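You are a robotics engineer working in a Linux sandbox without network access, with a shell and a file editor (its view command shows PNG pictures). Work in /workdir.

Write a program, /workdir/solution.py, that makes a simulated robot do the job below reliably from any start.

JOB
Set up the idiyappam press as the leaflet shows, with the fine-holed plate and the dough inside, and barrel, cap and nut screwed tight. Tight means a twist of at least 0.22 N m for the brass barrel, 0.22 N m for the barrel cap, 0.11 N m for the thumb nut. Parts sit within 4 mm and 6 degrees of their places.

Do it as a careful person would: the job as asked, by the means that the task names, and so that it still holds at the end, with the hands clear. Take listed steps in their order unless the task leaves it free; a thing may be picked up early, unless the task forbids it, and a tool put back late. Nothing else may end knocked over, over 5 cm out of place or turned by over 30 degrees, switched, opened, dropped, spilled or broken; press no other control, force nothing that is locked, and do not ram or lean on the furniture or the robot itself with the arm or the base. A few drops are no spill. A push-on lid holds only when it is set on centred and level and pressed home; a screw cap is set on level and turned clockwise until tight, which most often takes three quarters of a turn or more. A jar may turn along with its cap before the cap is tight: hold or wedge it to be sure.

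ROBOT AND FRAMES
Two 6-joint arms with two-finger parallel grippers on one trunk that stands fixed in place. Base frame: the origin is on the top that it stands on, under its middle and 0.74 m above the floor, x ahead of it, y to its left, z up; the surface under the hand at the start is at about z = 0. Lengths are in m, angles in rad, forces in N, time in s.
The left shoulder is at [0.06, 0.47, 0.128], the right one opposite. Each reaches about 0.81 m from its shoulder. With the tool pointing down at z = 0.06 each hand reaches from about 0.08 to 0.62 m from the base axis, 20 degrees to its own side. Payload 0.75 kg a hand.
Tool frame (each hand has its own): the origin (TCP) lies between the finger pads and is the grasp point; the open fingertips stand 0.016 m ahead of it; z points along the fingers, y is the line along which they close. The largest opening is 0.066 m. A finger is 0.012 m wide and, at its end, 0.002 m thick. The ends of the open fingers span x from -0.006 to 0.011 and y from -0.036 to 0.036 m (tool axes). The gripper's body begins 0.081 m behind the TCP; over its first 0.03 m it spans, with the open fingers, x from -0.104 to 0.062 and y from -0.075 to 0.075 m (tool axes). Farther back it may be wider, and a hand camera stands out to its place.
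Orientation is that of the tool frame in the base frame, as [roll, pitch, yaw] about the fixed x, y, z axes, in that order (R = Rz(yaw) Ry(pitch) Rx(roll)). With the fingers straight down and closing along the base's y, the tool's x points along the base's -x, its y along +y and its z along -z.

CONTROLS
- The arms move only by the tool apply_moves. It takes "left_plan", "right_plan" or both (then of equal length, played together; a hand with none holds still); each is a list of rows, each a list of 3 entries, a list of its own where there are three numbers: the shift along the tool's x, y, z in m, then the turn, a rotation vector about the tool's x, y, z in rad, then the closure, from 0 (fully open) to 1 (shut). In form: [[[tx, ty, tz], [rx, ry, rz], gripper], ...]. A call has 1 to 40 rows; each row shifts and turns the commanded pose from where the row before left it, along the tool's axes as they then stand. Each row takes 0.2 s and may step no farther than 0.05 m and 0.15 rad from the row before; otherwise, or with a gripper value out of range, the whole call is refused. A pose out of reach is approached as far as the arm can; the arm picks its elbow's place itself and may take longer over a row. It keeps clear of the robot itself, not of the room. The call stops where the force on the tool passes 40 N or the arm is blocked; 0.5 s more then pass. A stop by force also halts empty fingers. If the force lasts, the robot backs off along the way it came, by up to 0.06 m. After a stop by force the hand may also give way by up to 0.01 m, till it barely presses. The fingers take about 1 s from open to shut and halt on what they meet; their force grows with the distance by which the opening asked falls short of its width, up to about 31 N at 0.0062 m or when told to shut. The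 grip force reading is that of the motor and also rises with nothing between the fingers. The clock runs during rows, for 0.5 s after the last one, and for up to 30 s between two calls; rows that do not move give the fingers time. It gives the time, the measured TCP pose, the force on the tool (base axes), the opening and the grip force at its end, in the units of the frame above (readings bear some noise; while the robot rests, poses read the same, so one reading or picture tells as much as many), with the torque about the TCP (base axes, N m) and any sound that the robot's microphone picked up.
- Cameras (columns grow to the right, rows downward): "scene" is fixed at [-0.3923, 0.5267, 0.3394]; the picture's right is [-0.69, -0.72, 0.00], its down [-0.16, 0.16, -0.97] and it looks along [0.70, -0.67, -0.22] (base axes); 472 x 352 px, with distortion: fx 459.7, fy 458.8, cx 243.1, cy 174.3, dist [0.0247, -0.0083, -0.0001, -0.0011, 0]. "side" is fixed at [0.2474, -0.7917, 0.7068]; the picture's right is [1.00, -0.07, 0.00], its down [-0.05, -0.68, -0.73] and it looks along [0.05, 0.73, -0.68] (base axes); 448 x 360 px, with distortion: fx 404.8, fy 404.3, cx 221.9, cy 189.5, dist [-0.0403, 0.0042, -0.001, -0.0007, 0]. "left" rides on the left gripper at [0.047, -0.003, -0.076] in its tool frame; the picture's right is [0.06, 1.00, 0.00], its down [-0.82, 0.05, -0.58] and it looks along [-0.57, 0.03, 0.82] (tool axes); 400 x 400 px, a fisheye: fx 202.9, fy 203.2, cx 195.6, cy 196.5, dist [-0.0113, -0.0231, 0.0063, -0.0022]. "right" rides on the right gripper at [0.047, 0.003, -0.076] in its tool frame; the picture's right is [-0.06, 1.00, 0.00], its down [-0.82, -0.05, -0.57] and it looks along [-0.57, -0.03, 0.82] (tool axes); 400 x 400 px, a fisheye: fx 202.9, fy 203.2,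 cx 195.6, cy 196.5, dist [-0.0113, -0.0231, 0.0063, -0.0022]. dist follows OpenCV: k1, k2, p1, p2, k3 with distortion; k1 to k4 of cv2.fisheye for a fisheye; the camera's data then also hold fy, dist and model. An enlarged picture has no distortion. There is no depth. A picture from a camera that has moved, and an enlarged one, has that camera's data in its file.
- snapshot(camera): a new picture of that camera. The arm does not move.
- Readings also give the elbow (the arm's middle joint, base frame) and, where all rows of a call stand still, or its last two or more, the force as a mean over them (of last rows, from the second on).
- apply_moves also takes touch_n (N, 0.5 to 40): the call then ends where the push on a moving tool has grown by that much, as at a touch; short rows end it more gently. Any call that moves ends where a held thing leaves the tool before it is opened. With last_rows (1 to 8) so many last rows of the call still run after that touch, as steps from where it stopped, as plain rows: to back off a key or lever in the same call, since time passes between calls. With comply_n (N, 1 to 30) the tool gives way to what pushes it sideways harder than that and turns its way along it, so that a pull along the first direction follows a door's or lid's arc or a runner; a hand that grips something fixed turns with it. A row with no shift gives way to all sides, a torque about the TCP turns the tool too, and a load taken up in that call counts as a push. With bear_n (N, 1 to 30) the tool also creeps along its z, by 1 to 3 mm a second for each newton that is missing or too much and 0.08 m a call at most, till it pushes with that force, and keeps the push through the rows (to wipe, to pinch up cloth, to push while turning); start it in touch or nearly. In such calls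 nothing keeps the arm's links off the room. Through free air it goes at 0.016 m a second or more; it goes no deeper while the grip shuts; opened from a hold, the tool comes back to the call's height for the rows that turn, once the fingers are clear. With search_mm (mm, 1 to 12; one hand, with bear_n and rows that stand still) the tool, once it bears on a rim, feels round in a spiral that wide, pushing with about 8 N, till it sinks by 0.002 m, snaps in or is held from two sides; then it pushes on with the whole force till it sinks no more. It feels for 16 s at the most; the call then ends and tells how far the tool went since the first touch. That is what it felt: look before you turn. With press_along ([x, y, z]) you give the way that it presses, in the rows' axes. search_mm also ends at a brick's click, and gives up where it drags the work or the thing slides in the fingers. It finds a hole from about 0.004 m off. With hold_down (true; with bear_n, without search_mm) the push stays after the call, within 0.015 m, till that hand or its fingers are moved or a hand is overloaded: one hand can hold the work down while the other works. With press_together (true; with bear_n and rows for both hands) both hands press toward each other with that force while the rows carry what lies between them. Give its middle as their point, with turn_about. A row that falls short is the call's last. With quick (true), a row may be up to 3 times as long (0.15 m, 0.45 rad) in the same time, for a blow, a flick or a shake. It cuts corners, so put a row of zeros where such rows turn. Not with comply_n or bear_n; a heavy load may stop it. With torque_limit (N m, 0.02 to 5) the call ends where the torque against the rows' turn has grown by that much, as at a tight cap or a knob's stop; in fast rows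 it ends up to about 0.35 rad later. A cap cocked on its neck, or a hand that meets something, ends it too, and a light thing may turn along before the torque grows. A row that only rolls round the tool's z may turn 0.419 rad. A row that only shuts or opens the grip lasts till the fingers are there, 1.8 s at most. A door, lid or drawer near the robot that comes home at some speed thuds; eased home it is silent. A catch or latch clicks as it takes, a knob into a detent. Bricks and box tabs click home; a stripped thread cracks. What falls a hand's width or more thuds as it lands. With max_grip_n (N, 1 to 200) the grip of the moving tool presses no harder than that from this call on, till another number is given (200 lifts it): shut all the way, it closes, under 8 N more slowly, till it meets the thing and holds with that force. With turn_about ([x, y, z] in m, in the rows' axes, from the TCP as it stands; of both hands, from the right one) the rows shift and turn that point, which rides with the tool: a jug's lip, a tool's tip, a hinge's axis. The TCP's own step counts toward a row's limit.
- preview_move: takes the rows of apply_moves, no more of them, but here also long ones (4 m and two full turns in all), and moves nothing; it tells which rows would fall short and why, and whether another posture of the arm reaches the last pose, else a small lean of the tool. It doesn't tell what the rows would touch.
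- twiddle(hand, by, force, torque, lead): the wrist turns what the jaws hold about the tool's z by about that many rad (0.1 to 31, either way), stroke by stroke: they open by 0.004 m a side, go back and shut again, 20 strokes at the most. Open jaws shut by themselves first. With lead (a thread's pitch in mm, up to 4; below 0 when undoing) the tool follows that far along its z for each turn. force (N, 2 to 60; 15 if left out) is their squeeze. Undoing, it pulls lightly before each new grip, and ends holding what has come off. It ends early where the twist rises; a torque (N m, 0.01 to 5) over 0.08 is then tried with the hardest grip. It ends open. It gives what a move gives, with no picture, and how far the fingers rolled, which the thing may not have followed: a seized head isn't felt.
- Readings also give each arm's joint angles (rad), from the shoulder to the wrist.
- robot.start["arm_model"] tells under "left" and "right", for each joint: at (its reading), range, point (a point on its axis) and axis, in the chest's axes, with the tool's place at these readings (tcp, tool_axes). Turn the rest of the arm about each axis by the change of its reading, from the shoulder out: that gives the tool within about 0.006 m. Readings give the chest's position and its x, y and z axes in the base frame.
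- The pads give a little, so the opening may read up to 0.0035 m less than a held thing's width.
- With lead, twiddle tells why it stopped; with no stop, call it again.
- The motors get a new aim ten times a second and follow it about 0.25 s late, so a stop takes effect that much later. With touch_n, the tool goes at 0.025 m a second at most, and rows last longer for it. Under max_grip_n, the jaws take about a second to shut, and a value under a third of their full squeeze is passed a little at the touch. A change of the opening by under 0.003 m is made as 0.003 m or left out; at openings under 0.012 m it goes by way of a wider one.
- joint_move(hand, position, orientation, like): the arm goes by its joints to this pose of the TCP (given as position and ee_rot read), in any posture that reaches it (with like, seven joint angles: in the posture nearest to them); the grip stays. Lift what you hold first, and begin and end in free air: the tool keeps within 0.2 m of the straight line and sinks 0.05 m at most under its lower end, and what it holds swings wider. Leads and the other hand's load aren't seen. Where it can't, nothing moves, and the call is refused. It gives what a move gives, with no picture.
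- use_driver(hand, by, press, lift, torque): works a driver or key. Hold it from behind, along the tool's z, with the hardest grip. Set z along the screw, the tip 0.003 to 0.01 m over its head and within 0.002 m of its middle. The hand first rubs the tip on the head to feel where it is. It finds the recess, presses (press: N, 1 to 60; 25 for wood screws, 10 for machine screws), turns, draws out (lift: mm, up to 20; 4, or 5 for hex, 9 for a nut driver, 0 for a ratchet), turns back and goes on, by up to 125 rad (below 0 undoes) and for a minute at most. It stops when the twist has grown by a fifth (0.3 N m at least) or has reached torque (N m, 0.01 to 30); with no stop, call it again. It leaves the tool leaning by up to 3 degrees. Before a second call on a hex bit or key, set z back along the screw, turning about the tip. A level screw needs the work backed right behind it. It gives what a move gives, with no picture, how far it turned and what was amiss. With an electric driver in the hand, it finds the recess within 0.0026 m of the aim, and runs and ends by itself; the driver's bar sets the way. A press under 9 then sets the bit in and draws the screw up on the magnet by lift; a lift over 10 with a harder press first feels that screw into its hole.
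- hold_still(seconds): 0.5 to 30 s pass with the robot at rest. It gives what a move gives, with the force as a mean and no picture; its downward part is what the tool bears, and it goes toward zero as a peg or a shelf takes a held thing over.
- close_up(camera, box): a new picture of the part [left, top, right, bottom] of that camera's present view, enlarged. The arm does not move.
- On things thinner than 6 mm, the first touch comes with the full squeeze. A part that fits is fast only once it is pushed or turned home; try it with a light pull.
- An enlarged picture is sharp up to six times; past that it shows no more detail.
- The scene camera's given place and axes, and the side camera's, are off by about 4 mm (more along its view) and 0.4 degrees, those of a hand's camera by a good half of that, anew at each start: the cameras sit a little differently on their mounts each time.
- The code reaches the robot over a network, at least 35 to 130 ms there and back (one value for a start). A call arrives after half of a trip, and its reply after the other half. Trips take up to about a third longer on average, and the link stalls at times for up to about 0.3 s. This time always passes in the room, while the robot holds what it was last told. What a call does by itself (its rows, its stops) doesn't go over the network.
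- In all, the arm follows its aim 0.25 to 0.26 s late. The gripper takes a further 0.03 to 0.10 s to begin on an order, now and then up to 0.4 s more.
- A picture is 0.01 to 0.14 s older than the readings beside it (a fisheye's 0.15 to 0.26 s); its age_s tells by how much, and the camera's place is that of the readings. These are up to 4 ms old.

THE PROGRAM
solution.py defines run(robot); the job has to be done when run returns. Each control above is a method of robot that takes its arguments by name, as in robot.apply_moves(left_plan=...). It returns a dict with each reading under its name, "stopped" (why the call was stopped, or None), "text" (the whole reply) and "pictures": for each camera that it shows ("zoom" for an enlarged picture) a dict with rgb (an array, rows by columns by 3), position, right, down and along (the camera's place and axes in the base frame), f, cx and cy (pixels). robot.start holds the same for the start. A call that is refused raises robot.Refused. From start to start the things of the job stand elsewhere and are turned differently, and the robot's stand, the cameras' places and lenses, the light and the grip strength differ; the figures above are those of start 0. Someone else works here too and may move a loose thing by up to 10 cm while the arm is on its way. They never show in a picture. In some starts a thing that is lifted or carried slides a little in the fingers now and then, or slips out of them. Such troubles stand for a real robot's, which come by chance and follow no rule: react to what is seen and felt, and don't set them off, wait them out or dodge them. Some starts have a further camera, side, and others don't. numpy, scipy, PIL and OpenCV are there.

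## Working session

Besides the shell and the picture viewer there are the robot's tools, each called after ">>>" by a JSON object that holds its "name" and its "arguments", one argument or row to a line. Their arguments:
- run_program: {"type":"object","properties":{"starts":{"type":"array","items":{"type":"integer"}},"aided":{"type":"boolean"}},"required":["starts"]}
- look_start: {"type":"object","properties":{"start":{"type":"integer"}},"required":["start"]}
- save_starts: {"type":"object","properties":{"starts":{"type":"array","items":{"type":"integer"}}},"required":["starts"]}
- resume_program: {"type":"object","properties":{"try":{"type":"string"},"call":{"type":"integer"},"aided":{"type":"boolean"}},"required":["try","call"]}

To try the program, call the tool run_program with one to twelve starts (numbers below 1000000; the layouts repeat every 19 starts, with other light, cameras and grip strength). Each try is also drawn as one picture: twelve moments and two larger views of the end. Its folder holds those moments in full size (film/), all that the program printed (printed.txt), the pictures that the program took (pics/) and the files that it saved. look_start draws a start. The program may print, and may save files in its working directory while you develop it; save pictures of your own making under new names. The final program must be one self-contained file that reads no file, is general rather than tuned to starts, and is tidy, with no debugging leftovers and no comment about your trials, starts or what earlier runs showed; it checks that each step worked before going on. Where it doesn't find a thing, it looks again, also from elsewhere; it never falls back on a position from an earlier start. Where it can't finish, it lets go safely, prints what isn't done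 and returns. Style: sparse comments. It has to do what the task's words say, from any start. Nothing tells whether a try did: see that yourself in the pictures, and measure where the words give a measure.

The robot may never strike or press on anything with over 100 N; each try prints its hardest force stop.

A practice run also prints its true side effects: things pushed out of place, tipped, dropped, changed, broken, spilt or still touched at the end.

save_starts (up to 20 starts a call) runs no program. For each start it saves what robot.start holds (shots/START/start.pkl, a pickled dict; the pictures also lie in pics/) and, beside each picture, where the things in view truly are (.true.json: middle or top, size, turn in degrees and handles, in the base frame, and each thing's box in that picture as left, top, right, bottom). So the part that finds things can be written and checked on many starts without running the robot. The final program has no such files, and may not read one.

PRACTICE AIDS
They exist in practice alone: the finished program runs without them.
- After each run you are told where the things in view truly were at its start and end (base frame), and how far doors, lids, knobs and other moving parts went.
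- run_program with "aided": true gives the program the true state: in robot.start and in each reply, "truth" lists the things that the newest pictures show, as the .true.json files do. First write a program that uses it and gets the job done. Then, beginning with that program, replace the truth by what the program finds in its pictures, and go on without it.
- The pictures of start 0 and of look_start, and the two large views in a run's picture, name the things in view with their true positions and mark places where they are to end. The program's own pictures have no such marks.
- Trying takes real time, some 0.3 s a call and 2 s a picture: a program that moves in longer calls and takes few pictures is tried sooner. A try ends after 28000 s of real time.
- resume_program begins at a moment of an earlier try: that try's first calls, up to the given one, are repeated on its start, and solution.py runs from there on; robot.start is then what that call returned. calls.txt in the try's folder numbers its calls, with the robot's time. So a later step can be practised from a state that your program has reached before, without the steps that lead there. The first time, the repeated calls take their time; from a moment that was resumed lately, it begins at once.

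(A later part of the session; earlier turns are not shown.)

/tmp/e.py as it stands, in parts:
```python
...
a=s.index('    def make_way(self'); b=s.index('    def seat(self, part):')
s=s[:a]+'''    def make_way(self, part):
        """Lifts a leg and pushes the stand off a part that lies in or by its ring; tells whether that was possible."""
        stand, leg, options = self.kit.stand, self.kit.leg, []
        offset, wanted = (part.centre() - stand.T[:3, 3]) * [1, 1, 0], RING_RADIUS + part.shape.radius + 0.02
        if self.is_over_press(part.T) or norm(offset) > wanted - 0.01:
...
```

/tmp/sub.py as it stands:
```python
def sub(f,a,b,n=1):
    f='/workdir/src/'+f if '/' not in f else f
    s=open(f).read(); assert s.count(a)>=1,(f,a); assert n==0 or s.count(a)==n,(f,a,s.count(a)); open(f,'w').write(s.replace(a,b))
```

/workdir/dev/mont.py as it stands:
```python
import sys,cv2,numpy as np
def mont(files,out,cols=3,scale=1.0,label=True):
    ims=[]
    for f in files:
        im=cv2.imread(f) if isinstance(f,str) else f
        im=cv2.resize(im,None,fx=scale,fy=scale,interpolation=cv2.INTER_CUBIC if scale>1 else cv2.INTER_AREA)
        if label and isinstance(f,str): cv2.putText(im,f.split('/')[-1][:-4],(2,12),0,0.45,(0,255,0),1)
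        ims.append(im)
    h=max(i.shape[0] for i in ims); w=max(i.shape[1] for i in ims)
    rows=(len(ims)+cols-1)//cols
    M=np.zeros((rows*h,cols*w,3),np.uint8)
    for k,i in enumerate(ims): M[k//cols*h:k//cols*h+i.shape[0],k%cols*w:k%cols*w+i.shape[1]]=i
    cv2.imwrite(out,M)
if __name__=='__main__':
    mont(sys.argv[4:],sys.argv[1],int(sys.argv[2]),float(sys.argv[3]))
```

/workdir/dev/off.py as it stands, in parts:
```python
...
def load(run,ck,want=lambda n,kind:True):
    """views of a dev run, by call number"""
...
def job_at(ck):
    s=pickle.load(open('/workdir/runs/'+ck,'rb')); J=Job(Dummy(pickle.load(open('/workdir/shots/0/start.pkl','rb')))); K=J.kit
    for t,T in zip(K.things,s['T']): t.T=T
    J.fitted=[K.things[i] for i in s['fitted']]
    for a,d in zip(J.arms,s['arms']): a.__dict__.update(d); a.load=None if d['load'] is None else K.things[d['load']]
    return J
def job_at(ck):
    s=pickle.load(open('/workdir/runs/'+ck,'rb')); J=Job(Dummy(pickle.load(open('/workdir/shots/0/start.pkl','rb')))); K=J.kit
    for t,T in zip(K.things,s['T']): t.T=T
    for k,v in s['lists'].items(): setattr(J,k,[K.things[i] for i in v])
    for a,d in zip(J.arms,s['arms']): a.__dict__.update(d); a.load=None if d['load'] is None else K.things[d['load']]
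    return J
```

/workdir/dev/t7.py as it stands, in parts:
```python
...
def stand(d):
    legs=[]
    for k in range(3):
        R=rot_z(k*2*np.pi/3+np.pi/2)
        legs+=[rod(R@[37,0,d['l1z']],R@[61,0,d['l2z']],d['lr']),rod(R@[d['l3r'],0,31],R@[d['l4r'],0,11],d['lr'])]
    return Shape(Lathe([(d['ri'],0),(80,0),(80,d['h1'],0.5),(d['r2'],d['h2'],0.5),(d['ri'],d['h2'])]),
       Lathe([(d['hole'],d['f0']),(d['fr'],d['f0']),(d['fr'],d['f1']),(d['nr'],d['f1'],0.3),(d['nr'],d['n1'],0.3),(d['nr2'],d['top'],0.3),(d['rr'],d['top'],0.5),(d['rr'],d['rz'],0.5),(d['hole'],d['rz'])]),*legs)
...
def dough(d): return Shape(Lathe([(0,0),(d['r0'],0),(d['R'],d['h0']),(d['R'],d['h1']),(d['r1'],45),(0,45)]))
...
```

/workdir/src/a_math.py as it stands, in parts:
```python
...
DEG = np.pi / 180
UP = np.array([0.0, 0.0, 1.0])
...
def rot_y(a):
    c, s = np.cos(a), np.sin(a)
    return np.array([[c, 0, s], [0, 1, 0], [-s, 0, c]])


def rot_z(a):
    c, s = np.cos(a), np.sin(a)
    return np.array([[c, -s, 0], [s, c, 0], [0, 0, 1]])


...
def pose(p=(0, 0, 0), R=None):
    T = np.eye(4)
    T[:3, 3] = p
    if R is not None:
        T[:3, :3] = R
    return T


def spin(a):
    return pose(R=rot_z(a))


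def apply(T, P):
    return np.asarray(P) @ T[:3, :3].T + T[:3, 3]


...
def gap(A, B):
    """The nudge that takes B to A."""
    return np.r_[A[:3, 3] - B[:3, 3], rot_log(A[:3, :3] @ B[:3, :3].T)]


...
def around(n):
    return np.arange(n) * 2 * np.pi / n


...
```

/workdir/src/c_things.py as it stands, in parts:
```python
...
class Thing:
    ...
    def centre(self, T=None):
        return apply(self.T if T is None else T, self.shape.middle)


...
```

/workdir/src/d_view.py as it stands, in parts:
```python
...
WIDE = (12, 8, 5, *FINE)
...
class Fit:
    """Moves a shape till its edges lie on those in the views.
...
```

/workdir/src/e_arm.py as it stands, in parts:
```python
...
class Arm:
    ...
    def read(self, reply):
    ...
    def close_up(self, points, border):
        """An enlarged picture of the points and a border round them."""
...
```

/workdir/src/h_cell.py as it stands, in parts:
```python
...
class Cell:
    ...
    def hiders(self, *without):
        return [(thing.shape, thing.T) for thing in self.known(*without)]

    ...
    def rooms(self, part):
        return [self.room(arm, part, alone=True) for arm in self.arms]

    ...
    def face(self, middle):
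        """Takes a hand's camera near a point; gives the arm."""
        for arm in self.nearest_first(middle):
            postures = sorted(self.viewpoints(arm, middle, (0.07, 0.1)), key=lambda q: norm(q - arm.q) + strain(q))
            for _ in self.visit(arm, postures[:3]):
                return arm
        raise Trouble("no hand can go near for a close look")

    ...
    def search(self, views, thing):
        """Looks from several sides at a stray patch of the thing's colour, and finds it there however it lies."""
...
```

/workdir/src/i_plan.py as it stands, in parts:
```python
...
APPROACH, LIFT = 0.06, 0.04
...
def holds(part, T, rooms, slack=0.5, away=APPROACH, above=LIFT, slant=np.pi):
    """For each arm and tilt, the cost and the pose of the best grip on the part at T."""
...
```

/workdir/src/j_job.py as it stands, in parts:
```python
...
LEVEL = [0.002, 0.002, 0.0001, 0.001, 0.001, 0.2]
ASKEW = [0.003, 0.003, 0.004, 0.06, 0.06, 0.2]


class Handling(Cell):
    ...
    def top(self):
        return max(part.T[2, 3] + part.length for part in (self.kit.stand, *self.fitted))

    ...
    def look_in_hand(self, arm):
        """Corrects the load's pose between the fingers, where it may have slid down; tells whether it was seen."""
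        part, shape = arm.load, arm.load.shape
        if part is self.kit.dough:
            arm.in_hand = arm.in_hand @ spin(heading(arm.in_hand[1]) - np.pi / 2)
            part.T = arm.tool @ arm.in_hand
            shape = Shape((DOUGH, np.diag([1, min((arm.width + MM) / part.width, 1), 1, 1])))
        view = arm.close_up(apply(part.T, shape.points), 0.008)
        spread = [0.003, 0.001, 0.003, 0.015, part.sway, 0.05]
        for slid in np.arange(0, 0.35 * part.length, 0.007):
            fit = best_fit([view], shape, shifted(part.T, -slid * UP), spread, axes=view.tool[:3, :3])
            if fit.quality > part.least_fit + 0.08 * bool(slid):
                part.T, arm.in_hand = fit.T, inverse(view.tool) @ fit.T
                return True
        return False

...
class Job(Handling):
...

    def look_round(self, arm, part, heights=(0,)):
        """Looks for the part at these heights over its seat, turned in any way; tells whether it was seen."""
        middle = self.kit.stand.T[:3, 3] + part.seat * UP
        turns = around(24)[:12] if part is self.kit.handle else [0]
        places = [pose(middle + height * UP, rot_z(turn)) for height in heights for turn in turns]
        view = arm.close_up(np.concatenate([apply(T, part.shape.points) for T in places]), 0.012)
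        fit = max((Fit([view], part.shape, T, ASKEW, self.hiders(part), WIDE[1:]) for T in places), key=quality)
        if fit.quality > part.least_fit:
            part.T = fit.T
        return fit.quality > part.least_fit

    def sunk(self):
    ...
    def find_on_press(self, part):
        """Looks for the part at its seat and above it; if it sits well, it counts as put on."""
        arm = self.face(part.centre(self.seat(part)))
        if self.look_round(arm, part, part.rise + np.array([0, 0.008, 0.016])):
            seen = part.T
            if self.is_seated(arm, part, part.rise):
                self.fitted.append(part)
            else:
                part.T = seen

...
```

```bash
cd /workdir; cat > /tmp/t2.py <<'EOF'
exec(open('/workdir/dev/off.py').read())
import re,os
# false-positive quality of each part on a press that doesn't hold it
for run in ['080_start76','080_start77','080_start59','080_start63']:
    txt=open(f'/workdir/runs/{run}/log.txt').read()
    cks=re.findall(r'== mount ([a-z\- ]+): ck_(\d+)',txt); out=[]
    for name,n in cks[1:]:
        n=int(n); J=job_at(f'{run}/ck_{n}.pkl'); K=J.kit; part=next(p for p in K.parts if p.name==name)
        V,_,A,log=load(run,f'{run}/ck_{n}.pkl',lambda c,k:k=='close_up' and n-4<c<=n)
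        if not V: continue
        v=max(V.values(),key=lambda v:-v.focal[0])
        seat=pose(K.stand.T[:3,3]+part.seat*UP)
        sets=dict(r=[pose((part.rise+z)*UP) for z in (0,0.008,0.016)],t=[spin(a)@pose((0.005,0,part.rise+0.003),rot_y(-0.22)) for a in around(6)],
          p=[spin(a)@pose((r,0,J.top()-part.seat)) for r,m in((0.011,8),(0.018,12)) for a in around(m)])
        t=time.time(); s=name[:5]
        for k,S in sets.items():
            f=max((Fit([v],part.shape,seat@O,ASKEW,J.hiders(part),WIDE[1:]) for O in S),key=quality); s+=f' {k}{f.quality:.2f}'
        out.append(s)
    print(run,' | '.join(out),f'{time.time()-t:.1f}s')
EOF
python3 /tmp/t2.py
cat > /tmp/t3.py <<'EOF'
exec(open('/workdir/dev/off.py').read())
for run,ck,calls in (('080_start86',251,(245,247,251,254,256,258)),):
    J=job_at(f'{run}/ck_{ck}.pkl'); K=J.kit; arm=next(a for a in J.arms if a.load); ih=arm.in_hand
    V,_,A,log=load(run,f'{run}/ck_{ck}.pkl',lambda c,k:c in calls)
    for c,v in V.items():
        arm.in_hand=ih; arm.tool=v.tool; arm.width=v.width; K.dough.T=arm.tool@ih; T=K.dough.T
        arm.close_up=lambda *a:v
        _b=best_fit
        def best_fit(*a,**k):
            f=_b(*a,**k); print(f'  q{f.quality:.2f}',end=''); return f
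        print(c,J.look_in_hand(arm),(gap(K.dough.T,T)[:3]*1e3).round(1)); best_fit=_b
EOF
python3 /tmp/t3.py
```

```text
080_start76 fine- r0.00 t0.00 p0.00 | barre r0.31 t0.32 p0.34 | dough r0.31 t0.36 p0.53 | plung r0.53 t0.24 p0.55 | cap r0.27 t0.34 p0.26 | handl r0.23 t0.22 p0.23 | nut r0.28 t0.25 p0.35 1.2s
080_start77 fine- r0.00 t0.00 p0.00 | barre r0.30 t0.34 p0.31 | dough r0.55 t0.38 p0.54 | plung r0.40 t0.31 p0.25 | cap r0.26 t0.33 p0.23 | handl r0.13 t0.19 p0.36 | nut r0.20 t0.25 p0.39 1.2s
080_start59 barre r0.32 t0.31 p0.37 | dough r0.28 t0.32 p0.51 | plung r0.34 t0.34 p0.33 | cap r0.23 t0.27 p0.21 | handl r0.25 t0.19 p0.26 | nut r0.21 t0.23 p0.40 1.2s
080_start63 barre r0.50 t0.36 p0.28 | dough r0.56 t0.34 p0.52 | plung r0.36 t0.28 p0.33 | cap r0.31 t0.32 p0.20 | handl r0.18 t0.22 p0.36 | nut r0.21 t0.25 p0.41 1.1s
  q0.42  q0.79245 True [-0.9 -0.4 -8. ]
  q0.34  q0.80247 True [ 0.1 -0.8 -8. ]
  q0.32  q0.80251 True [ 0.1 -0.7 -8. ]
  q0.31  q0.75254 True [-0.8 -0.4 -8.2]
  q0.33  q0.76256 True [-0.4 -0.3 -7.9]
  q0.31  q0.76258 True [-0.7 -0.2 -8.1]
```

```bash
cd /workdir; cat > /tmp/t4.py <<'EOF'
import re,glob,collections,numpy as np
Q=collections.defaultdict(list)
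for f in glob.glob('/workdir/runs/0[6-8]*/log.txt'):
    L=open(f).read().split('\n')
    for i,l in enumerate(L):
        if '-> is_seated True' in l:
            m=re.search(r'fit (\S+).*? q(\S+)',L[i-1])
            if m: Q[m.group(1)].append(float(m.group(2)))
for k,v in Q.items(): print(k,len(v),np.percentile(v,[0,2,10,50,90]).round(2))
EOF
python3 /tmp/t4.py
```

```text
fine-ho 35 [0.71 0.71 0.72 0.77 0.8 ]
barrel 68 [0.7  0.72 0.74 0.78 0.81]
dough 33 [0.8  0.81 0.82 0.85 0.86]
plunger 33 [0.65 0.66 0.7  0.77 0.8 ]
cap 66 [0.64 0.68 0.71 0.74 0.79]
handle 32 [0.76 0.77 0.78 0.8  0.83]
nut 66 [0.63 0.63 0.64 0.68 0.73]
```

```bash
cd /workdir; cat > /tmp/e2.py <<'EOF'
exec(open('/tmp/sub.py').read())
sub('j_job.py','''ASKEW = [0.003, 0.003, 0.004, 0.06, 0.06, 0.2]
''','''ASKEW = [0.003, 0.003, 0.004, 0.06, 0.06, 0.2]
DOUBT = 0.08  # how much better a fit has to be where the part is not expected
''')
sub('j_job.py','part.least_fit + 0.08 * bool(slid)','part.least_fit + DOUBT * bool(slid)')
sub('j_job.py','''    def look_round(self, arm, part, heights=(0,)):
        """Looks for the part at these heights over its seat, turned in any way; tells whether it was seen."""
        middle = self.kit.stand.T[:3, 3] + part.seat * UP
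        turns = around(24)[:12] if part is self.kit.handle else [0]
        places = [pose(middle + height * UP, rot_z(turn)) for height in heights for turn in turns]
        view = arm.close_up(np.concatenate([apply(T, part.shape.points) for T in places]), 0.012)
        fit = max((Fit([view], part.shape, T, ASKEW, self.hiders(part), WIDE[1:]) for T in places), key=quality)
        if fit.quality > part.least_fit:
            part.T = fit.T
        return fit.quality > part.least_fit
''','''    def look_round(self, arm, part, offsets=(np.eye(4),), doubt=0.0):
        """Looks for the part at these poses over its seat, turned in any way; tells whether it was seen."""
        seat = pose(self.kit.stand.T[:3, 3] + part.seat * UP)
        turns = around(24)[:12] if part is self.kit.handle else [0]
        places = [seat @ offset @ spin(turn) for offset in offsets for turn in turns]
        view = arm.close_up(np.concatenate([apply(T, part.shape.points) for T in places]), 0.012)
        fit = max((Fit([view], part.shape, T, ASKEW, self.hiders(part), WIDE[1:]) for T in places), key=quality)
        if fit.quality > part.least_fit + doubt:
            part.T = fit.T
        return fit.quality > part.least_fit + doubt
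''')
sub('j_job.py','''        """Looks for the part at its seat and above it; if it sits well, it counts as put on."""
        arm = self.face(part.centre(self.seat(part)))
        if self.look_round(arm, part, part.rise + np.array([0, 0.008, 0.016])):
''','''        """Looks for the part at its seat, askew in it and on the rim; if it sits well, it counts as put on."""
        offsets = [pose((part.rise + height) * UP) for height in (0, 0.008, 0.016)]
        offsets += [spin(a) @ pose((0.005, 0, part.rise + 0.003), rot_y(-0.22)) for a in around(6)]
        if self.kit.plunger not in self.fitted:
            offsets += [spin(a) @ pose((r, 0, self.top() - part.seat)) for r in (0.011, 0.018) for a in around(10)]
        arm = self.face(part.centre(self.seat(part)))
        if self.look_round(arm, part, offsets, DOUBT):
''')
EOF
python3 /tmp/e2.py; cat src/i_plan.py; cat > dev/o_t.py <<'EOF'
def run(robot,_run=run):
    global RESUME
    RESUME='/workdir/runs/080_start35/ck_100.pkl'; _run(robot)
EOF
python3 dev/build.py dev/o_dev.py dev/o_t.py; ls runs | tail -3
```

```text
# ---------------------------------------------------------------- choosing grips

APPROACH, LIFT = 0.06, 0.04
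MIDDLE = np.array([0.28, 0, 0])
TILTS = np.r_[np.arange(-165, 181, 15), 40, 130, -140] * DEG  # the last three just allow a low part to be turned over


def strain(q):
    """A cost that grows as joints come near their limits."""
    margin = np.minimum(q - JOINT_LOW, JOINT_HIGH - q) / SLACK
    return float(np.exp(-margin / 1.5).sum())


def grips(part, T):
    """Grips on the part at T, with their tilts, that have the fingers closing about level and pointing down."""
    for turn in around(2) if part.period == np.pi else heading(T[2]) + around(24):
        ahead, beside, up = T[2, :3] @ rot_z(turn)
        for tilt in TILTS:
            if abs(beside) < 0.3 and np.sin(tilt) * ahead + np.cos(tilt) * up > 0.48:
                yield tilt, part.grip(turn, tilt)


def holds(part, T, rooms, slack=0.5, away=APPROACH, above=LIFT, slant=np.pi):
    """For each arm and tilt, the cost and the pose of the best grip on the part at T."""
    best = {}
    for room in rooms:
        arm, options = room.arm, []
        for tilt, G in grips(part, T):
            tool = T @ G
            q = arm.reach(tool, slack) if abs(tilt) < slant + 0.01 else None
            if q is not None:
                near = [arm.reach(S, slack) for S in (backed(tool, away), shifted(tool, above * UP))]
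                if all(p is not None and np.abs(p - q).max() < 1 for p in near):
                    slope = np.arccos(-tool[2, 2].clip(-1, 1))
                    stretch = np.exp((norm(tool[:2, 3] - arm.shoulder[:2]) - part.reach) / 0.02)
                    cost = strain(q) + 0.3 * strain(near[1]) + slope + slope ** 2 + stretch + 5 * abs(tool[2, 1])
                    options.append((cost, tilt, G, q, near[0]))
        for cost, tilt, G, q, before in sorted(options, key=cheapest):
            if cost < best.get((arm, tilt), (np.inf,))[0]:
                clear = min(room.gap(q, part.opening), room.gap(before, part.opening))
                cost += 1.5 * np.exp(-clear / 0.006)
                if clear > 2.5 * MM and cost < best.get((arm, tilt), (np.inf,))[0]:
                    best[arm, tilt] = cost, G
    return best


def free_places(part, rest, room, turns):
    """Poses on the table, well apart, at which the part has room in that way of resting."""
    low = KDTree(room.points[room.points[:, 2] < 0.1, :2])
    grid = np.mgrid[0.1:0.47:0.01, -0.34:0.35:0.01].reshape(2, -1).T
    for T in [spin(turn) @ rest for turn in turns]:
        footprint = np.unique((apply(T, part.shape.points)[:, :2] / 0.012).round(), axis=0) * 0.012
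        space = low.query(grid[:, None] + footprint, distance_upper_bound=0.04)[0].min(1).clip(0, 0.04)
        spots = []
        for i in np.argsort(0.15 * np.abs(grid[:, 1]) - space):
            if space[i] > 0.015 and all(norm(grid[i] - s) > 0.04 + 0.25 * len(turns) ** 0.5 * abs(s[1]) for s in spots):
                spots.append(grid[i])
                yield shifted(T, np.r_[grid[i], 0])


def next_hop(part, goals, rooms, away):
    """The arm and grip for taking the part now and where to put it down (None: it can go straight on), or None.

    goals holds a cost for each arm and tilt with which the part can be put on.
    """
    here = holds(part, part.T, rooms, away=away, above=min(away, LIFT))
    onward = {key: (cost, None) for key, cost in goals.items()}
    stops = []
    for rests in ([], part.rests[:1], part.rests[1:2]):
        for rest in rests:
            turns = around(6) if rest[2, 2] < 0.99 else around(12)[:6] if part.period == np.pi else [0]
            stops += [(T, holds(part, T, rooms, 1.2)) for T in free_places(part, rest, rooms[0], turns)]
        for _, (T, there) in itertools.product(range(3), stops):
            rest_cost = min((there[key][0] + onward[key][0] for key in there if key in onward), default=np.inf)
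            for key, (cost, G) in there.items():
                total = cost + rest_cost + 2 + norm(T[:2, 3] - part.T[:2, 3])
                if total < onward.get(key, (np.inf,))[0]:
                    onward[key] = total, (T, G)
        ways = [(here[key][0] + onward[key][0], i, key) for i, key in enumerate(here) if key in onward]
        if ways:
            key = min(ways)[2]
            return key[0], here[key][1], onward[key][1]
    return None


def rakes(part, rooms):
    """Ways to draw the part toward the table's middle under the fingertips, best first: arm, tool pose and shift."""
    centre, options = part.centre(), []
    top = np.r_[centre[:2], apply(part.T, part.shape.points)[:, 2].max()]
    for way in around(144):
        shifts = [-0.08 * rot_z(way + veer)[:, 0] for veer in (0, -0.5, 0.5)]
        shifts = [shift for shift in shifts if norm(centre + shift - MIDDLE) < norm(centre - MIDDLE) - 0.03 and all(
            rooms[0].load_gap(part.shape, T) > 3 * MM for T in line(part.T, shifted(part.T, shift), 0.02))]
        for shift, room, slope, roll in itertools.product(shifts[:1], rooms, np.arange(45, 58, 3) * DEG,
                                                          (-105 * DEG, 105 * DEG)):
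            R = rot_z(way) @ rot_y(np.pi - slope) @ rot_z(roll)
            tool = pose(top - R @ (3.5 * MM, -np.sign(roll) * 2 * MM, FINGER_REACH), R)
            tools = [shifted(tool, d) for d in (-0.1 * shift, shift / 2, shift, shift + LIFT * UP)]
            qs = [room.arm.reach(T, 0.3) for T in tools]
            if all(q is not None for q in qs) and np.ptp(qs, axis=0).max() < 1:
                if min(room.hand_gap(T, 0) for T in tools) > 3 * MM:
                    options.append((-room.gap(qs[0], 0), room.arm, tool, shift))
    return [option[1:] for option in sorted(options, key=cheapest)]


def leg_holds(room, T, turn, shift):
    """Costs and grips for taking the stand at T by the knee of the leg with that heading, and shifting it."""
    for slope, roll in itertools.product(np.arange(0, 76, 15) * DEG, around(2)):
        G = spin(turn) @ pose(KNEE, rot_y(np.pi + slope) @ rot_z(roll)) @ pose(-0.006 * UP)
        qs = [room.arm.reach(S, 0.5) for S in (backed(T @ G, APPROACH), T @ G, shifted(T @ G, shift))]
        if all(q is not None for q in qs) and np.ptp(qs, axis=0).max() < 1:
            clear = min(room.gap(q, 0.032) for q in qs[:2])
            if clear > 3 * MM:
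                yield max(map(strain, qs)) + 3 * np.exp(-clear / 0.01), G


def side_hold(room, part, point, slopes):
    """The best heading and grip for a hold from the side, below a hand that turns the nut, or None.

    point is the TCP's place in the part's frame, with the part's x turned to that heading.
    """
    arm, options = room.arm, []
    turner = pose(np.r_[part.T[:2, 3], 0.228], DOWN)
    room.points = np.concatenate([room.points, *(apply(turner @ spin(a), BODY_POINTS) for a in around(12))])
    for way, slope, roll in itertools.product(around(36), slopes, around(2)):
        G = pose(point, rot_y(np.pi / 2 + slope) @ rot_z(roll))
        qs = [arm.reach(backed(pose(part.T[:3, 3], rot_z(way)) @ G, away), 0.5) for away in (0, APPROACH)]
        if all(q is not None for q in qs) and np.ptp(qs, axis=0).max() < 1:
            clear = min(room.gap(q, 0.04) for q in qs)
            if clear > 3 * MM:
                options.append((max(map(strain, qs)) + 3 * np.exp(-clear / 0.01) + abs(slope), way, G))
    return min(options, key=cheapest)[1:] if options else None
2233 lines
080_start84
080_start86
080_start99
```

```bash
cd /workdir; cat > /tmp/t5.py <<'EOF'
exec(open('/workdir/dev/off.py').read())
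V,K,A,log=load('080_start35','080_start35/ck_157.pkl',lambda c,k:c in(157,))
J=job_at('080_start35/ck_157.pkl'); K=J.kit; part=K.plate; v=V[157]
seat=pose(K.stand.T[:3,3]+part.seat*UP)
f=max((Fit([v],part.shape,seat@spin(a)@pose((0.005,0,0.003),rot_y(-0.22)),ASKEW,J.hiders(part),WIDE[1:]) for a in around(6)),key=quality)
for T in [f.T]+[seat@spin(a)@pose((r,0,0.004)) for a in (0,2,4) for r in (0.011,0.018)]+[seat@spin(a)@pose((0.003,0,0.002),rot_y(-0.17)) for a in (0,2,4)]:
    part.T=T; h=holds(part,T,J.rooms(part),away=part.away,above=LIFT)
    print(((T[:3,3]-seat[:3,3])*1e3).round(),{(a.side[0],round(t/DEG)):round(c,1) for (a,t),(c,G) in h.items()})
EOF
python3 /tmp/t5.py; cat src/f_room.py
```

```text
[-6. -2.  3.] {('l', -30): np.float64(2.2), ('l', 30): np.float64(2.2), ('l', 40): np.float64(3.7), ('l', -45): np.float64(3.9), ('r', -15): np.float64(0.6), ('r', 15): np.float64(0.7), ('r', -30): np.float64(0.9), ('r', 30): np.float64(1.0), ('r', 0): np.float64(1.1), ('r', 40): np.float64(1.3), ('r', -45): np.float64(1.6), ('r', 45): np.float64(1.6), ('r', -60): np.float64(2.8), ('r', 60): np.float64(2.8)}
[11.  0.  4.] {('l', 15): np.float64(1.7), ('l', 40): np.float64(2.7), ('r', 0): np.float64(0.5), ('r', -15): np.float64(0.8), ('r', 15): np.float64(0.9), ('r', -30): np.float64(1.4), ('r', 30): np.float64(1.4), ('r', 40): np.float64(2.1), ('r', 45): np.float64(2.5), ('r', -45): np.float64(2.5), ('r', -60): np.float64(3.3)}
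[18.  0.  4.] {('l', -15): np.float64(1.3), ('l', 15): np.float64(1.6), ('l', -30): np.float64(1.6), ('l', 30): np.float64(1.8), ('r', 0): np.float64(0.5), ('r', -15): np.float64(0.8), ('r', 15): np.float64(0.8), ('r', -30): np.float64(1.3), ('r', 30): np.float64(1.3), ('r', 40): np.float64(2.0)}
[-5. 10.  4.] {('l', -15): np.float64(0.9), ('l', 15): np.float64(1.3), ('l', -30): np.float64(1.3), ('l', 30): np.float64(1.6), ('l', 40): np.float64(2.0), ('l', -45): np.float64(2.4), ('l', 45): np.float64(2.4), ('l', -60): np.float64(3.2), ('r', 0): np.float64(0.5), ('r', -15): np.float64(0.8), ('r', 15): np.float64(0.9), ('r', 30): np.float64(1.3), ('r', -30): np.float64(1.3), ('r', 40): np.float64(1.8), ('r', 45): np.float64(2.0), ('r', -45): np.float64(2.0), ('r', 60): np.float64(3.1), ('r', -60): np.float64(2.8)}
[-7. 16.  4.] {('l', -15): np.float64(0.8), ('l', 15): np.float64(1.3), ('l', -30): np.float64(1.2), ('l', 30): np.float64(1.5), ('l', 40): np.float64(1.9), ('l', -45): np.float64(2.4), ('l', 45): np.float64(2.5), ('l', -60): np.float64(3.3), ('r', 0): np.float64(0.5), ('r', -15): np.float64(0.8), ('r', 15): np.float64(0.8), ('r', 30): np.float64(1.3), ('r', -30): np.float64(1.3), ('r', 40): np.float64(1.8), ('r', 45): np.float64(2.0), ('r', -45): np.float64(2.0), ('r', -60): np.float64(2.7)}
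[-7. -8.  4.] {('l', 15): np.float64(1.7), ('l', -15): np.float64(1.8), ('l', 30): np.float64(1.8), ('l', -30): np.float64(1.8), ('l', 40): np.float64(2.0), ('l', 45): np.float64(2.3), ('l', -45): np.float64(2.3), ('l', 60): np.float64(3.1), ('l', -60): np.float64(3.0), ('r', 0): np.float64(0.5), ('r', -15): np.float64(0.7), ('r', 15): np.float64(1.0), ('r', -30): np.float64(1.3), ('r', 30): np.float64(1.4), ('r', 40): np.float64(1.9), ('r', -45): np.float64(2.4), ('r', 45): np.float64(2.4), ('r', 60): np.float64(3.3), ('r', -60): np.float64(3.5)}
[-12. -14.   4.] {('l', -15): np.float64(1.4), ('l', 15): np.float64(1.6), ('l', -30): np.float64(1.7), ('l', 30): np.float64(1.8), ('l', 40): np.float64(2.1), ('l', 45): np.float64(2.3), ('l', -45): np.float64(2.2), ('l', 60): np.float64(3.2), ('l', -60): np.float64(2.9), ('r', 0): np.float64(0.4), ('r', -15): np.float64(0.6), ('r', 15): np.float64(1.0), ('r', 30): np.float64(1.4), ('r', -30): np.float64(1.2), ('r', 40): np.float64(1.9), ('r', -45): np.float64(2.3), ('r', 45): np.float64(2.4), ('r', 60): np.float64(3.2), ('r', -60): np.float64(3.4)}
[3. 0. 2.] {('l', 15): np.float64(2.2), ('l', -15): np.float64(2.2), ('l', 30): np.float64(2.3), ('l', -30): np.float64(2.3), ('l', 40): np.float64(2.6), ('l', 45): np.float64(2.9), ('l', -45): np.float64(2.8), ('l', -60): np.float64(3.5), ('r', 15): np.float64(0.7), ('r', -15): np.float64(0.7), ('r', 0): np.float64(0.8), ('r', 30): np.float64(1.3), ('r', -30): np.float64(1.3), ('r', 40): np.float64(1.8), ('r', 45): np.float64(2.1), ('r', -45): np.float64(2.1), ('r', 60): np.float64(3.3), ('r', -60): np.float64(3.2)}
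[-1.  3.  2.] {('l', -30): np.float64(1.2), ('l', -45): np.float64(1.8), ('l', 30): np.float64(1.8), ('l', 40): np.float64(1.9), ('l', 45): np.float64(2.1), ('l', -60): np.float64(3.2), ('l', 60): np.float64(3.3), ('r', 15): np.float64(0.7), ('r', -15): np.float64(0.7), ('r', 0): np.float64(0.8), ('r', 30): np.float64(1.3), ('r', -30): np.float64(1.3), ('r', 40): np.float64(1.9), ('r', -45): np.float64(2.2), ('r', 45): np.float64(2.3)}
[-2. -2.  2.] {('l', 15): np.float64(1.8), ('l', -15): np.float64(1.8), ('l', 30): np.float64(2.1), ('l', -30): np.float64(2.1), ('l', 40): np.float64(2.5), ('l', 45): np.float64(3.0), ('l', -45): np.float64(2.8), ('r', -15): np.float64(0.6), ('r', 0): np.float64(0.9), ('r', -30): np.float64(1.0), ('r', 15): np.float64(1.3), ('r', 30): np.float64(1.5), ('r', 40): np.float64(1.8), ('r', -45): np.float64(1.9), ('r', 45): np.float64(2.1), ('r', -60): np.float64(3.0), ('r', 60): np.float64(3.2)}


# ---------------------------------------------------------------- keeping clear

FINGER_BOXES = np.array([[(-7, 0, 6), (12, 4, 15)], [(-15, 0, -12), (15, 10, 6)], [(-19, 1, -23), (18, 15, -12)],
                         [(-25, 1, -35), (21, 19, -23)], [(-38, 4, -81), (29, 34, -35)]]) * MM
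BODY_BOXES = np.array([[(-38, -80, -118), (38, 80, -77)], [(-110, -40, -115), (66, 40, -77)],
                       [(-125, -45, -165), (66, 45, -115)], [(30, -25, -95), (72, 25, -60)]]) * MM
BODY_CORNERS = np.array([c for box in BODY_BOXES for c in itertools.product(*box.T)])
BODY_POINTS = Shape(*(Block(*box / MM) for box in BODY_BOXES), grain=30).points
POST = Shape(rod((0, 0, 0), (0, 0, 50), 52), rod((0, 0, 50), (0, 0, 110), 38), rod((0, 0, 100), (-190, 0, 600), 22),
             grain=18).points
PEDESTAL = Shape(rod((0, 0, 0), (0, 0, 15), 105), rod((0, 0, 15), (0, 0, 90), 68), grain=22).points
COLUMN, COLUMN_RADIUS = np.arange(-0.1, 0.03, 0.02)[:, None] * UP, 0.085  # under a shoulder; its hand is kept off
LINK_RADIUS = 0.045


def box_distance(P, boxes):
    if not len(P):
        return 1.0
    outside = np.maximum(np.maximum(boxes[:, 0] - P[:, None], P[:, None] - boxes[:, 1]), 0)
    return np.sqrt((outside ** 2).sum(2).min())


def link_distance(P, a, b):
    t = np.clip((P - a) @ (b - a) / ((b - a) @ (b - a)), 0, 1)
    return norm(P - a - t[:, None] * (b - a), axis=1).min() - LINK_RADIUS


def arm_points(arm):
    elbow, wrist, T = arm.chain(arm.q)
    joints = [arm.shoulder, elbow, wrist, backed(T, 0.16)[:3, 3]]
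    links = [rod(a / MM, b / MM, LINK_RADIUS / MM) for a, b in zip(joints, joints[1:])]
    hand = np.concatenate([BODY_POINTS, *finger_pieces(arm.width)])
    return np.r_[Shape(*links, grain=35).points, apply(arm.tool, hand)]


class Room:
    """What one arm has to keep clear of."""

    def __init__(self, arm, others, things, wall):
        self.arm, self.wall = arm, wall
        robot = [POST, *map(arm_points, others)] + [PEDESTAL + arm.shoulder * [1, side, 0] for side in (-1, 1)]
        self.points = np.concatenate(robot + [apply(thing.T, thing.shape.points) for thing in things])

    def hand_gap(self, T, width):
        P = (self.points - T[:3, 3]) @ T[:3, :3]
        P = P[(np.abs(P - [-0.025, 0, -0.07]) < [0.14, 0.125, 0.135]).all(1)]
        beside = np.c_[P[:, 0], np.abs(P[:, 1]) - width / 2, P[:, 2]]
        body = apply(T, BODY_CORNERS)
        lowest = apply(T, np.concatenate(FINGER) * [1, 0, 1])[:, 2].min() - abs(T[2, 1]) * (width / 2 + 3 * MM)
        return min(box_distance(P, BODY_BOXES), box_distance(beside, FINGER_BOXES), lowest + 2 * MM,
                   body[:, 2].min(), self.wall - body[:, 0].max(), 0.04)

    def load_gap(self, shape, T):
        P = (self.points - T[:3, 3]) @ T[:3, :3]
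        P = P[norm(P - shape.middle, axis=1) < shape.radius + 0.04]
        return min(shape.tree.query(P)[0].min(initial=1) - 2 * MM, 0.04)

    def gap(self, q, width, in_hand=None):
        """The least distance from the arm at q, and what it carries, to anything else."""
        elbow, wrist, as_read = self.arm.chain(q)
        T = self.arm.tool_at(q)
        least = min(self.hand_gap(T, width), link_distance(self.points, elbow, wrist),
                    link_distance(self.points, wrist, backed(T, 0.16)[:3, 3]),
                    box_distance(apply(inverse(as_read), self.arm.shoulder + COLUMN), BODY_BOXES) - COLUMN_RADIUS)
        if in_hand is not None:
            shape, S = self.arm.load.shape, T @ in_hand
            least = min(least, self.load_gap(shape, S), apply(S, shape.points)[:, 2].min())
        return least

    def raised(self, q, height, aside=0):
        """A posture like q with the tool at least that high, drawn in toward the shoulder where it has to be."""
        T = self.arm.tool_at(q)
        inward = unit((self.arm.shoulder - T[:3, 3]) * [1, 1, 0])
        for pull_in in (0, 0.03, 0.07, 0.12):
            higher = self.arm.reach(shifted(T, max(height - T[2, 3], 0) * UP + pull_in * inward + aside), 0.3)
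            if higher is not None and np.abs(higher - q).max() < 1.2:
                return higher
        return q

    def spaced(self, corners, step):
        path = []
        for a, b in zip(corners, corners[1:]):
            middle = self.arm.chain((a + b) / 2)[2]
            d = np.abs(gap(self.arm.chain(a)[2], middle)) + np.abs(gap(self.arm.chain(b)[2], middle))
            n = int(max(norm(d[:3]) / step, norm(d[3:]) / 0.11, np.abs(b - a).max() / 0.14)) + 1
            if np.abs(b - a).max() > 1e-6:
                path += [a + (b - a) * k / n for k in range(1, n + 1)]
        return path or [corners[-1]]

    def route(self, goal):
        """The clearest of some ways to the posture goal."""
        arm = self.arm
        start, measure = arm.q, lambda q: self.gap(q, arm.width, arm.in_hand)
        ends = min(measure(start), measure(goal))
        ways = [[start, self.raised(start, height), self.raised(goal, height), goal]
                for height in (0.15, 0.19, 0.23, 0.27, 0.31)]
        for a, b in [way[1:3] for way in ways[::2]]:
            drawn_in = [np.r_[q[0], -0.35, 1.75, 0, 1.74, q[5]] for q in (a, b)]
            ways += [[start, a, drawn_in[0], b, goal], [start, a, drawn_in[1], b, goal],
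                     [start, a, *drawn_in, b, goal]]
        a, b = ways[3][1:3]
        for aside in 0.1 * circle(1, 1):
            ways += [[start, self.raised(start, 0.27, aside), b, goal],
                     [start, a, self.raised(goal, 0.27, aside), goal]]
        ways.insert(0 if apart(arm.tool, arm.tool_at(goal)) < 0.06 else 5, [start, goal])
        best, best_gap = None, min(0.006, 0.5 * ends)
        for way in ways:
            path = self.spaced(way, 0.03 if arm.load else 0.04)
            least = 1.0
            for q in self.spaced(way, 0.015):
                near_end = min(np.abs(q - start).max(), np.abs(q - goal).max())
                least = min(least, measure(q) + max(0.02 - ends, 0) * max(1 - near_end / 0.12, 0))
                if least <= best_gap:
                    break
            else:
                best, best_gap = path, least
                if least > 0.018:
                    break
        if best is None:
            raise Trouble(f"there is no clear way for the {arm.side} arm")
        return best
```

>>> {"name": "resume_program", "arguments": {
  "try": "080_start35",
  "call": 100,
  "aided": true
}}

```text
start 35: the program ran to its end; ended at 1204 s after 652 calls; force stops 0; side effects: none; picture: runs/081_start35/film.png
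truly, at the start (base frame, m): press stand middle [0.326, -0.054, 0.036], turned 3.0 degrees; fine-holed plate middle [0.446, 0.208, 0.026], turned -81.0 degrees; dough roll middle [0.246, 0.287, 0.027], turned -100.0 degrees; brass plunger middle [0.393, -0.31, 0.053], turned 36.0 degrees; cross handle middle [0.118, -0.108, 0.008], turned -78.0 degrees; brass barrel middle [0.25, 0.134, 0.029], turned 35.0 degrees; barrel cap middle [0.253, -0.395, 0.012], turned 25.0 degrees; thumb nut middle [0.403, -0.181, 0.01], turned -147.0 degrees; slotted plate middle [0.459, 0.129, 0.026], turned -51.0 degrees; plate rest middle [0.446, 0.208, 0.011], turned -81.0 degrees; star plate middle [0.433, 0.287, 0.026], turned -81.0 degrees; steel saucer middle [0.246, 0.287, 0.006], turned -100.0 degrees; leaflet middle [0.612, -0.13, 0.133], turned -90.0 degrees
truly, at the end (base frame, m): press stand middle [0.318, -0.067, 0.036], turned 4.0 degrees; fine-holed plate middle [0.318, -0.068, 0.072], turned -149.0 degrees; dough roll middle [0.319, -0.069, 0.099], turned -36.0 degrees; brass plunger middle [0.318, -0.068, 0.174], turned 123.0 degrees; cross handle middle [0.318, -0.068, 0.207], turned -56.0 degrees; brass barrel middle [0.318, -0.067, 0.1], turned -108.0 degrees; barrel cap middle [0.318, -0.067, 0.14], turned -62.0 degrees; thumb nut middle [0.318, -0.068, 0.224], turned 174.0 degrees; steel saucer middle [0.246, 0.287, 0.006], turned -100.0 degrees; star plate middle [0.433, 0.287, 0.026], turned -81.0 degrees; plate rest middle [0.446, 0.208, 0.011], turned -81.0 degrees; steel canister middle [0.69, 0.52, 0.068], turned -76.0 degrees
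Trouble: the fine-holed plate has slipped out of the fingers.
left to do: [] calls 752 t 1204 cpu 73
```

```bash
cd /workdir; python3 dev/lg.py 081_start35 150 290 | cut -c1-170 | grep -v "spare p\|hole_count" | head -75
```

```text
# 081_start35
150 312 find_press (.,.,.,.)
150 312 -> find_press True
150 312 search (.,.,.,.) fine-ho
150 312 -> search fine-ho NONE None true [0.313, -0.069, 0.074] yaw 171.0 tilt 13
155 335 -> take_stock stand [0 3 1] fine-ho NONE barrel [-3 2 0] dough [-5 2 0] plunger [3 4 0] cap [3 2 0] handle [1 1 0] nut [2 3 -1] leaflet [2 7 -1] plate r [-4 4 -5]
155 335 find_on_press fine-ho
157 342 look_round right fine-ho ([0 0 0]L0,[0 0 8]L0,[0 0 16]L0,[5 0 3]L13) 0.0800
158 342 -> look_round True
158 342 is_seated right fine-ho 0.0000
159 342 fit stand q0.73 d [-0.2 -0.7 -0.3 0. -0. 1.5] at [319. -65.5 -0.3] L0.0 err [0.1 2.5 0.2]
160 342 fit fine-ho q0.55 d [-6.2 -2. 2. -0.8 3.3 0.2] at [312.8 -67.6 69.7] L3.4 err [0.1 1.5 -0.3]
161 342 fit fine-ho q0.48 d [-5.3 -0.2 0. -0. -0. 0. ] at [313.7 -65.8 67.7] L0.0 err [0.7 3.2 -2.3]
161 342 -> is_seated False
161 342 == mount fine-holed plate: ck_161
161 342 mount fine-ho
161 342 place_stand
161 342 hop fine-ho right tilt 15 None
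161 342 pick right fine-ho [1 0 20]L165
164 348 fit fine-ho q0.81 d [-0. 0.1 0.7 -0. -0. 2.7] at [312.5 -67.2 70.9] L13.3 err [0.3 2.1 0.8]
166 350 fit fine-ho q0.80 d [-0.2 -0.1 -0. 0. -0.2 0.6] at [312.2 -67.2 70.8] L13.1 err [0.1 2. 0.7]
168 351 fit fine-ho q0.81 d [0.2 0.2 0.3 0.1 -0.2 -0. ] at [312.5 -67. 71.2] L12.9 err [0.3 2.3 1.1]
169 352 close_on right fine-ho
170 354 -> close_on w44.8
172 355 fit fine-ho q0.83 d [0. 0.2 0.1 -0.1 -0.2 0.4] at [312.4 -67.4 94.7] L13.1 err [0.2 1.9 0.6]
172 355 put_on right fine-ho
174 360 fit fine-ho q0.83 d [0.1 0.1 -0.2 0.1 -0.1 -0. ] at [369.1 -48.2 96.2] L0.3 err [0.1 2.8 0.2]
175 360 fit stand q0.77 d [-0. -0.1 0.1 0. 0. 0.2] at [319. -65.7 0.1] L0.0 err [0.1 2.3 0.6]
177 362 fit fine-ho q0.83 d [-0. -0. 0. -0. 0.1 -0. ] at [318. -65.5 95.3] L0.5 err [1. 2.5 0.3]
177 362 lower right [319 -66 75]L0
183 370 -> lower True left [-0.7 0.5 -0.8 0. -0.2 0.1]
184 371 entry [0.3 -0.3 6.1 0.1 -0.1 -0.1]
184 371 insert right fine-ho [319 -66 68]L0
184 371 lower right [319 -66 71]L0 0
185 372 -> lower True left [0.2 -0. -0.1 0.1 0.2 0. ]
185 372 -> insert True
187 375 is_seated right fine-ho 0.0000
188 375 fit stand q0.76 d [0. 0.5 0.4 0. 0.1 0.1] at [319. -65.2 0.4] L0.1 err [0.1 2.8 0.9]
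189 375 fit fine-ho q0.78 d [0.1 -0.5 -0.1 0.4 -0.1 -0. ] at [319.2 -65.8 68.3] L0.4 err [0.2 2.2 0.3]
189 375 -> is_seated True
189 375 -> mount true [0.319, -0.068, 0.072] yaw -149.0 tilt 0
189 375 == mount barrel: ck_189
189 375 mount barrel
189 375 place_stand
189 375 hop barrel left tilt 60 None
189 375 pick left barrel [-8 0 46]L120
193 387 fit barrel q0.77 d [0.5 -1.9 -0.2 0.2 -0.2 0.8] at [215.3 111.5 33.6] L96.6 err [-2.3 0.5 -0.2]
195 388 fit barrel q0.77 d [-0.2 0.1 0.1 -0. 0. -0. ] at [215.1 111.6 33.7] L96.6 err [-2.5 0.6 -0.1]
197 390 fit barrel q0.77 d [0. 0.1 0.2 0. -0. 0. ] at [215.2 111.7 33.9] L96.6 err [-2.5 0.8 0.1]
199 392 close_on left barrel
200 393 -> close_on w48.5
202 395 fit barrel q0.76 d [0.2 0.2 -0. -0. -0. -0. ] at [213.6 114.1 70. ] L96.4 err [-2.9 1.1 0.3]
202 395 put_on left barrel
205 405 fit barrel q0.78 d [0.1 0.1 -2.3 0.2 -0.2 -0.1] at [302. -121.4 94.8] L0.7 err [1.1 2. -0.2]
206 405 fit stand q0.70 d [0.1 -0.2 -0.1 -0. -0. -0.1] at [319.2 -65.5 -0.1] L0.0 err [0.2 2.5 0.4]
208 408 fit barrel q0.78 d [0. 0.1 -0. 0. -0. 0. ] at [320.2 -63.7 94.6] L0.8 err [0.4 1.6 0.6]
208 408 lower left [319 -65 79]L0
212 413 -> lower True left [0.5 -0.8 -0.3 -0.2 -0.1 0. ]
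213 414 entry [0.3 0. 17.4 -0.1 0.1 -0.1]
213 414 insert left barrel [319 -65 60]L0
213 414 lower left [319 -65 68]L0 0.0015
216 418 -> lower True left [-0.3 0.2 -0. 0.2 0. 0.2]
216 418 -> insert True
218 421 is_seated left barrel 0.0080
219 421 fit stand q0.70 d [0.1 0.2 0.6 0. -0.1 -0.1] at [319.2 -65.2 0.6] L0.1 err [0.3 1.8 1.1]
220 421 fit barrel q0.78 d [0.2 -0.2 -0.6 0.1 -0.1 -0. ] at [319.3 -65.5 67.9] L0.1 err [0.2 1.3 -0.1]
220 421 -> is_seated True
220 421 == tighten barrel: ck_220
220 421 tighten barrel
221 428 screw right barrel 0.3080
221 428 stroke right barrel 5.2000 0.3080
224 437 fit barrel q0.81 d [0. 0. 0.2 0.1 0.2 0. ] at [319.4 -65.5 68.1] L0.2 err [0.3 1.4 0.1]
226 438 fit barrel q0.81 d [0.2 -0.2 -0.1 -0.1 0. 0.1] at [319.6 -65.6 68. ] L0.2 err [0.6 1.3 0. ]
228 440 fit barrel q0.82 d [-0. 0.2 -0.1 0. 0.1 -0.1] at [319.5 -65.4 67.9] L0.3 err [0.6 1.5 -0.1]
232 443 fit barrel q0.82 d [-0.1 0.1 0.2 -0. -0. 0. ] at [319.4 -65.3 68.2] L0.3 err [0.4 1.6 0.2]
```

```bash
cd /workdir; cat > /tmp/t4.py <<'EOF'
import re,glob,collections,numpy as np
Q=collections.defaultdict(list)
for f in glob.glob('/workdir/runs/0[5-8]*/log.txt'):
    for l in open(f):
        m=re.search(r'fit (\S+).*? q(\S+) .* err \[(.*)\]',l)
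        if m:
            e=np.array(m.group(3).split(),float)
            if abs(e[2])<2.5 and np.hypot(*e[:2])<6: Q[m.group(1)].append((float(m.group(2)),f.split('/')[-2][:11]+':'+l.split()[0]))
for k,v in Q.items():
    v.sort(); print(k,len(v),np.percentile([a for a,b in v],[0,0.5,2,10,50]).round(2),' '.join(f'{b}={a}' for a,b in v[:7]))
EOF
python3 /tmp/t4.py
```

```text
nut 1149 [0.54 0.59 0.61 0.63 0.66] 069_start91:583=0.54 068_start72:459=0.57 076_start11:465=0.58 080_start99:482=0.58 066_start53:442=0.59 069_start91:511=0.59 076_start11:467=0.59
stand 1010 [0.57 0.59 0.62 0.66 0.71] 055_start44:287=0.57 055_start56:715=0.58 076_start11:687=0.58 055_start56:482=0.59 055_start56:502=0.59 076_start11:690=0.59 055_start56:356=0.6
handle 904 [0.62 0.64 0.67 0.74 0.8 ] 055_start58:600=0.62 069_start27:510=0.63 069_start27:512=0.63 080_start59:560=0.63 080_start99:641=0.63 069_start36:611=0.64 080_start59:562=0.64
fine-ho 364 [0.48 0.55 0.61 0.71 0.77] 081_start35:161=0.48 076_start57:301=0.55 081_start35:160=0.55 076_start57:301=0.56 076_start57:131=0.57 076_start57:245=0.59 055_start56:121=0.6
barrel 1107 [0.11 0.61 0.68 0.71 0.77] 055_start50:106=0.11 055_start44:194=0.31 055_start50:110=0.4 069_start48:106=0.58 069_start68:329=0.6 076_start32:206=0.61 076_start80:330=0.61
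dough 308 [0.42 0.65 0.68 0.71 0.78] 080_start86:245=0.42 055_start44:293=0.65 055_start67:254=0.65 080_start76:237=0.67 076_start80:198=0.68 080_start76:231=0.68 080_start76:233=0.68
plunger 356 [0.54 0.55 0.61 0.66 0.76] 080_start59:402=0.54 081_start35:523=0.54 076_start21:443=0.55 076_start64:558=0.57 055_start44:499=0.59 080_start77:518=0.6 055_start44:481=0.61
cap 820 [0.6  0.64 0.67 0.7  0.76] 080_start66:375=0.6 080_start66:375=0.61 080_start66:375=0.61 076_start64:471=0.64 080_start59:443=0.64 080_start76:468=0.65 080_start76:470=0.65
```

```bash
cd /workdir; python3 dev/lg.py 080_start59 396 406 | cut -c1-150; python3 dev/lg.py 081_start35 519 526 | cut -c1-150;  python3 dev/lg.py 076_start21 440 446 | cut -c1-150; python3 dev/lg.py 076_start64 555 560 | cut -c1-150; python3 dev/lg.py 069_start91 580 585 | cut -c1-150
```

```text
# 080_start59
397 613 lower right [267 -88 199]L0 0.0015
398 614 -> lower True left [0.1 -0.2 -2.4 -0. -0.1 -0.1]
398 614 -> insert True
400 617 is_seated right handle 0.0000
401 617 fit stand q0.62 d [-0.1 -0.1 0.6 0.2 -0. 0.4] at [267.2 -86.9 0.6] L0.2 err [0.3 3. 1.1]
402 617 fit plunger q0.54 d [0.4 -0.1 1.2 0.1 -0.1 0.9] at [267.6 -87.3 122.9] L0.3 err [-0.5 2.4 2.4]
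403 617 fit handle q0.76 d [-0.1 -0.8 -0.6 -0.6 0.6 -0. ] at [267.1 -88.4 199. ] L0.8 err [0.2 1.7 -0. ]
403 617 -> is_seated True
403 617 -> mount true [0.267, -0.09, 0.207] yaw -31.0 tilt 0
403 617 == mount nut: ck_403
403 617 mount nut
403 617 place_stand
403 617 hop nut right tilt 0 None
403 617 pick right nut [0 0 20]L180
406 628 fit nut q0.64 d [0.7 -0.1 -0.3 0.1 -0. 0. ] at [469.5 -412.7 -0.3] L0.1 err [5.9 5.3 -1.1]
# 081_start35
519 859 -> lower True left [0.4 0.5 -0.3 -0. -0.1 -0. ]
519 859 -> insert True
521 862 is_seated right handle 0.0000
522 862 fit stand q0.74 d [-0. 0. 0.2 0.1 0.1 0. ] at [318.9 -64.9 0.2] L0.1 err [1. 2.1 0.7]
523 862 fit plunger q0.54 d [0.2 0.6 1.4 0.1 0.1 -0.3] at [319.3 -64.4 122.6] L0.2 err [0.4 2.4 2.1]
524 862 fit handle q0.78 d [0.3 0.7 0.1 0.3 0.5 0. ] at [319.5 -64.4 199.3] L0.5 err [0.6 2.6 0.3]
524 862 -> is_seated True
524 862 -> mount true [0.319, -0.067, 0.207] yaw 169.0 tilt 0
524 862 == mount nut: ck_524
524 862 mount nut
524 862 place_stand
524 862 hop nut right tilt 0 None
524 862 pick right nut [0 0 20]L180
# 076_start21
441 687 is_seated right handle 0.0000
442 687 fit stand q0.67 d [0.3 0.3 -0.2 0. 0.1 0.4] at [267.3 -87.3 -0.2] L0.1 err [0.4 2.7 0.3]
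443 687 fit plunger q0.55 d [0.6 -0. 1.3 -0. -0.2 -1.8] at [268.2 -87.4 122.2] L0.1 err [0.1 2.6 1.7]
444 687 fit handle q0.78 d [-0.4 -0.7 -1.4 -0.5 0.3 -0. ] at [267.6 -88.2 198.8] L0.6 err [0.7 2.9 -0.2]
444 687 -> is_seated True
444 687 -> mount true [0.267, -0.091, 0.207] yaw -31.0 tilt 0
444 687 == mount nut: ck_444
444 687 mount nut
444 687 place_stand
444 687 hop nut right tilt 0 None
444 687 pick right nut [0 0 20]L180
# 076_start64
556 978 is_seated right handle 0.0000
557 978 fit stand q0.68 d [-0.1 -0.5 0.1 -0. 0.1 0.5] at [185.9 -65. 0.1] L0.1 err [3.1 -2. 0.6]
558 978 fit plunger q0.57 d [-0.1 0.2 -1.6 0.2 -0.2 -1.3] at [186.1 -64.8 119.5] L0.2 err [3.1 -1. -1. ]
559 978 fit handle q0.81 d [0.5 -1.2 1.9 0.1 0.3 0.1] at [186.5 -66.4 199.4] L0.3 err [3.5 -2.5 0.4]
559 978 -> is_seated True
559 978 -> mount true [0.183, -0.064, 0.207] yaw 150.0 tilt 0
559 978 == mount nut: ck_559
559 978 mount nut
559 978 place_stand
559 978 hop nut right tilt 15 None
559 978 pick right nut [4 -4 19]L165
# 069_start91
581 870 -> stroke (1.558,True) true [0.186, -0.031, 0.223] yaw -49.0 tilt 0 z229.4
581 870 stroke right nut 5.200 0.077
583 872 fit nut q0.54 d [2.2 4.4 0.6 -0.3 0.1 0.1] at [187.3 -23.3 215.8] L0.4 err [-2. 3.5 1. ]
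583 872 x the nut is not seen on the press
583 872 x the nut is not seen on the press
583 872 x the nut is not seen on the press
583 872 x the nut is not seen on the press
583 872 x the nut is not seen on the press
583 872 == recover: ck_583
583 872 recover nut
583 872 free_hands
```

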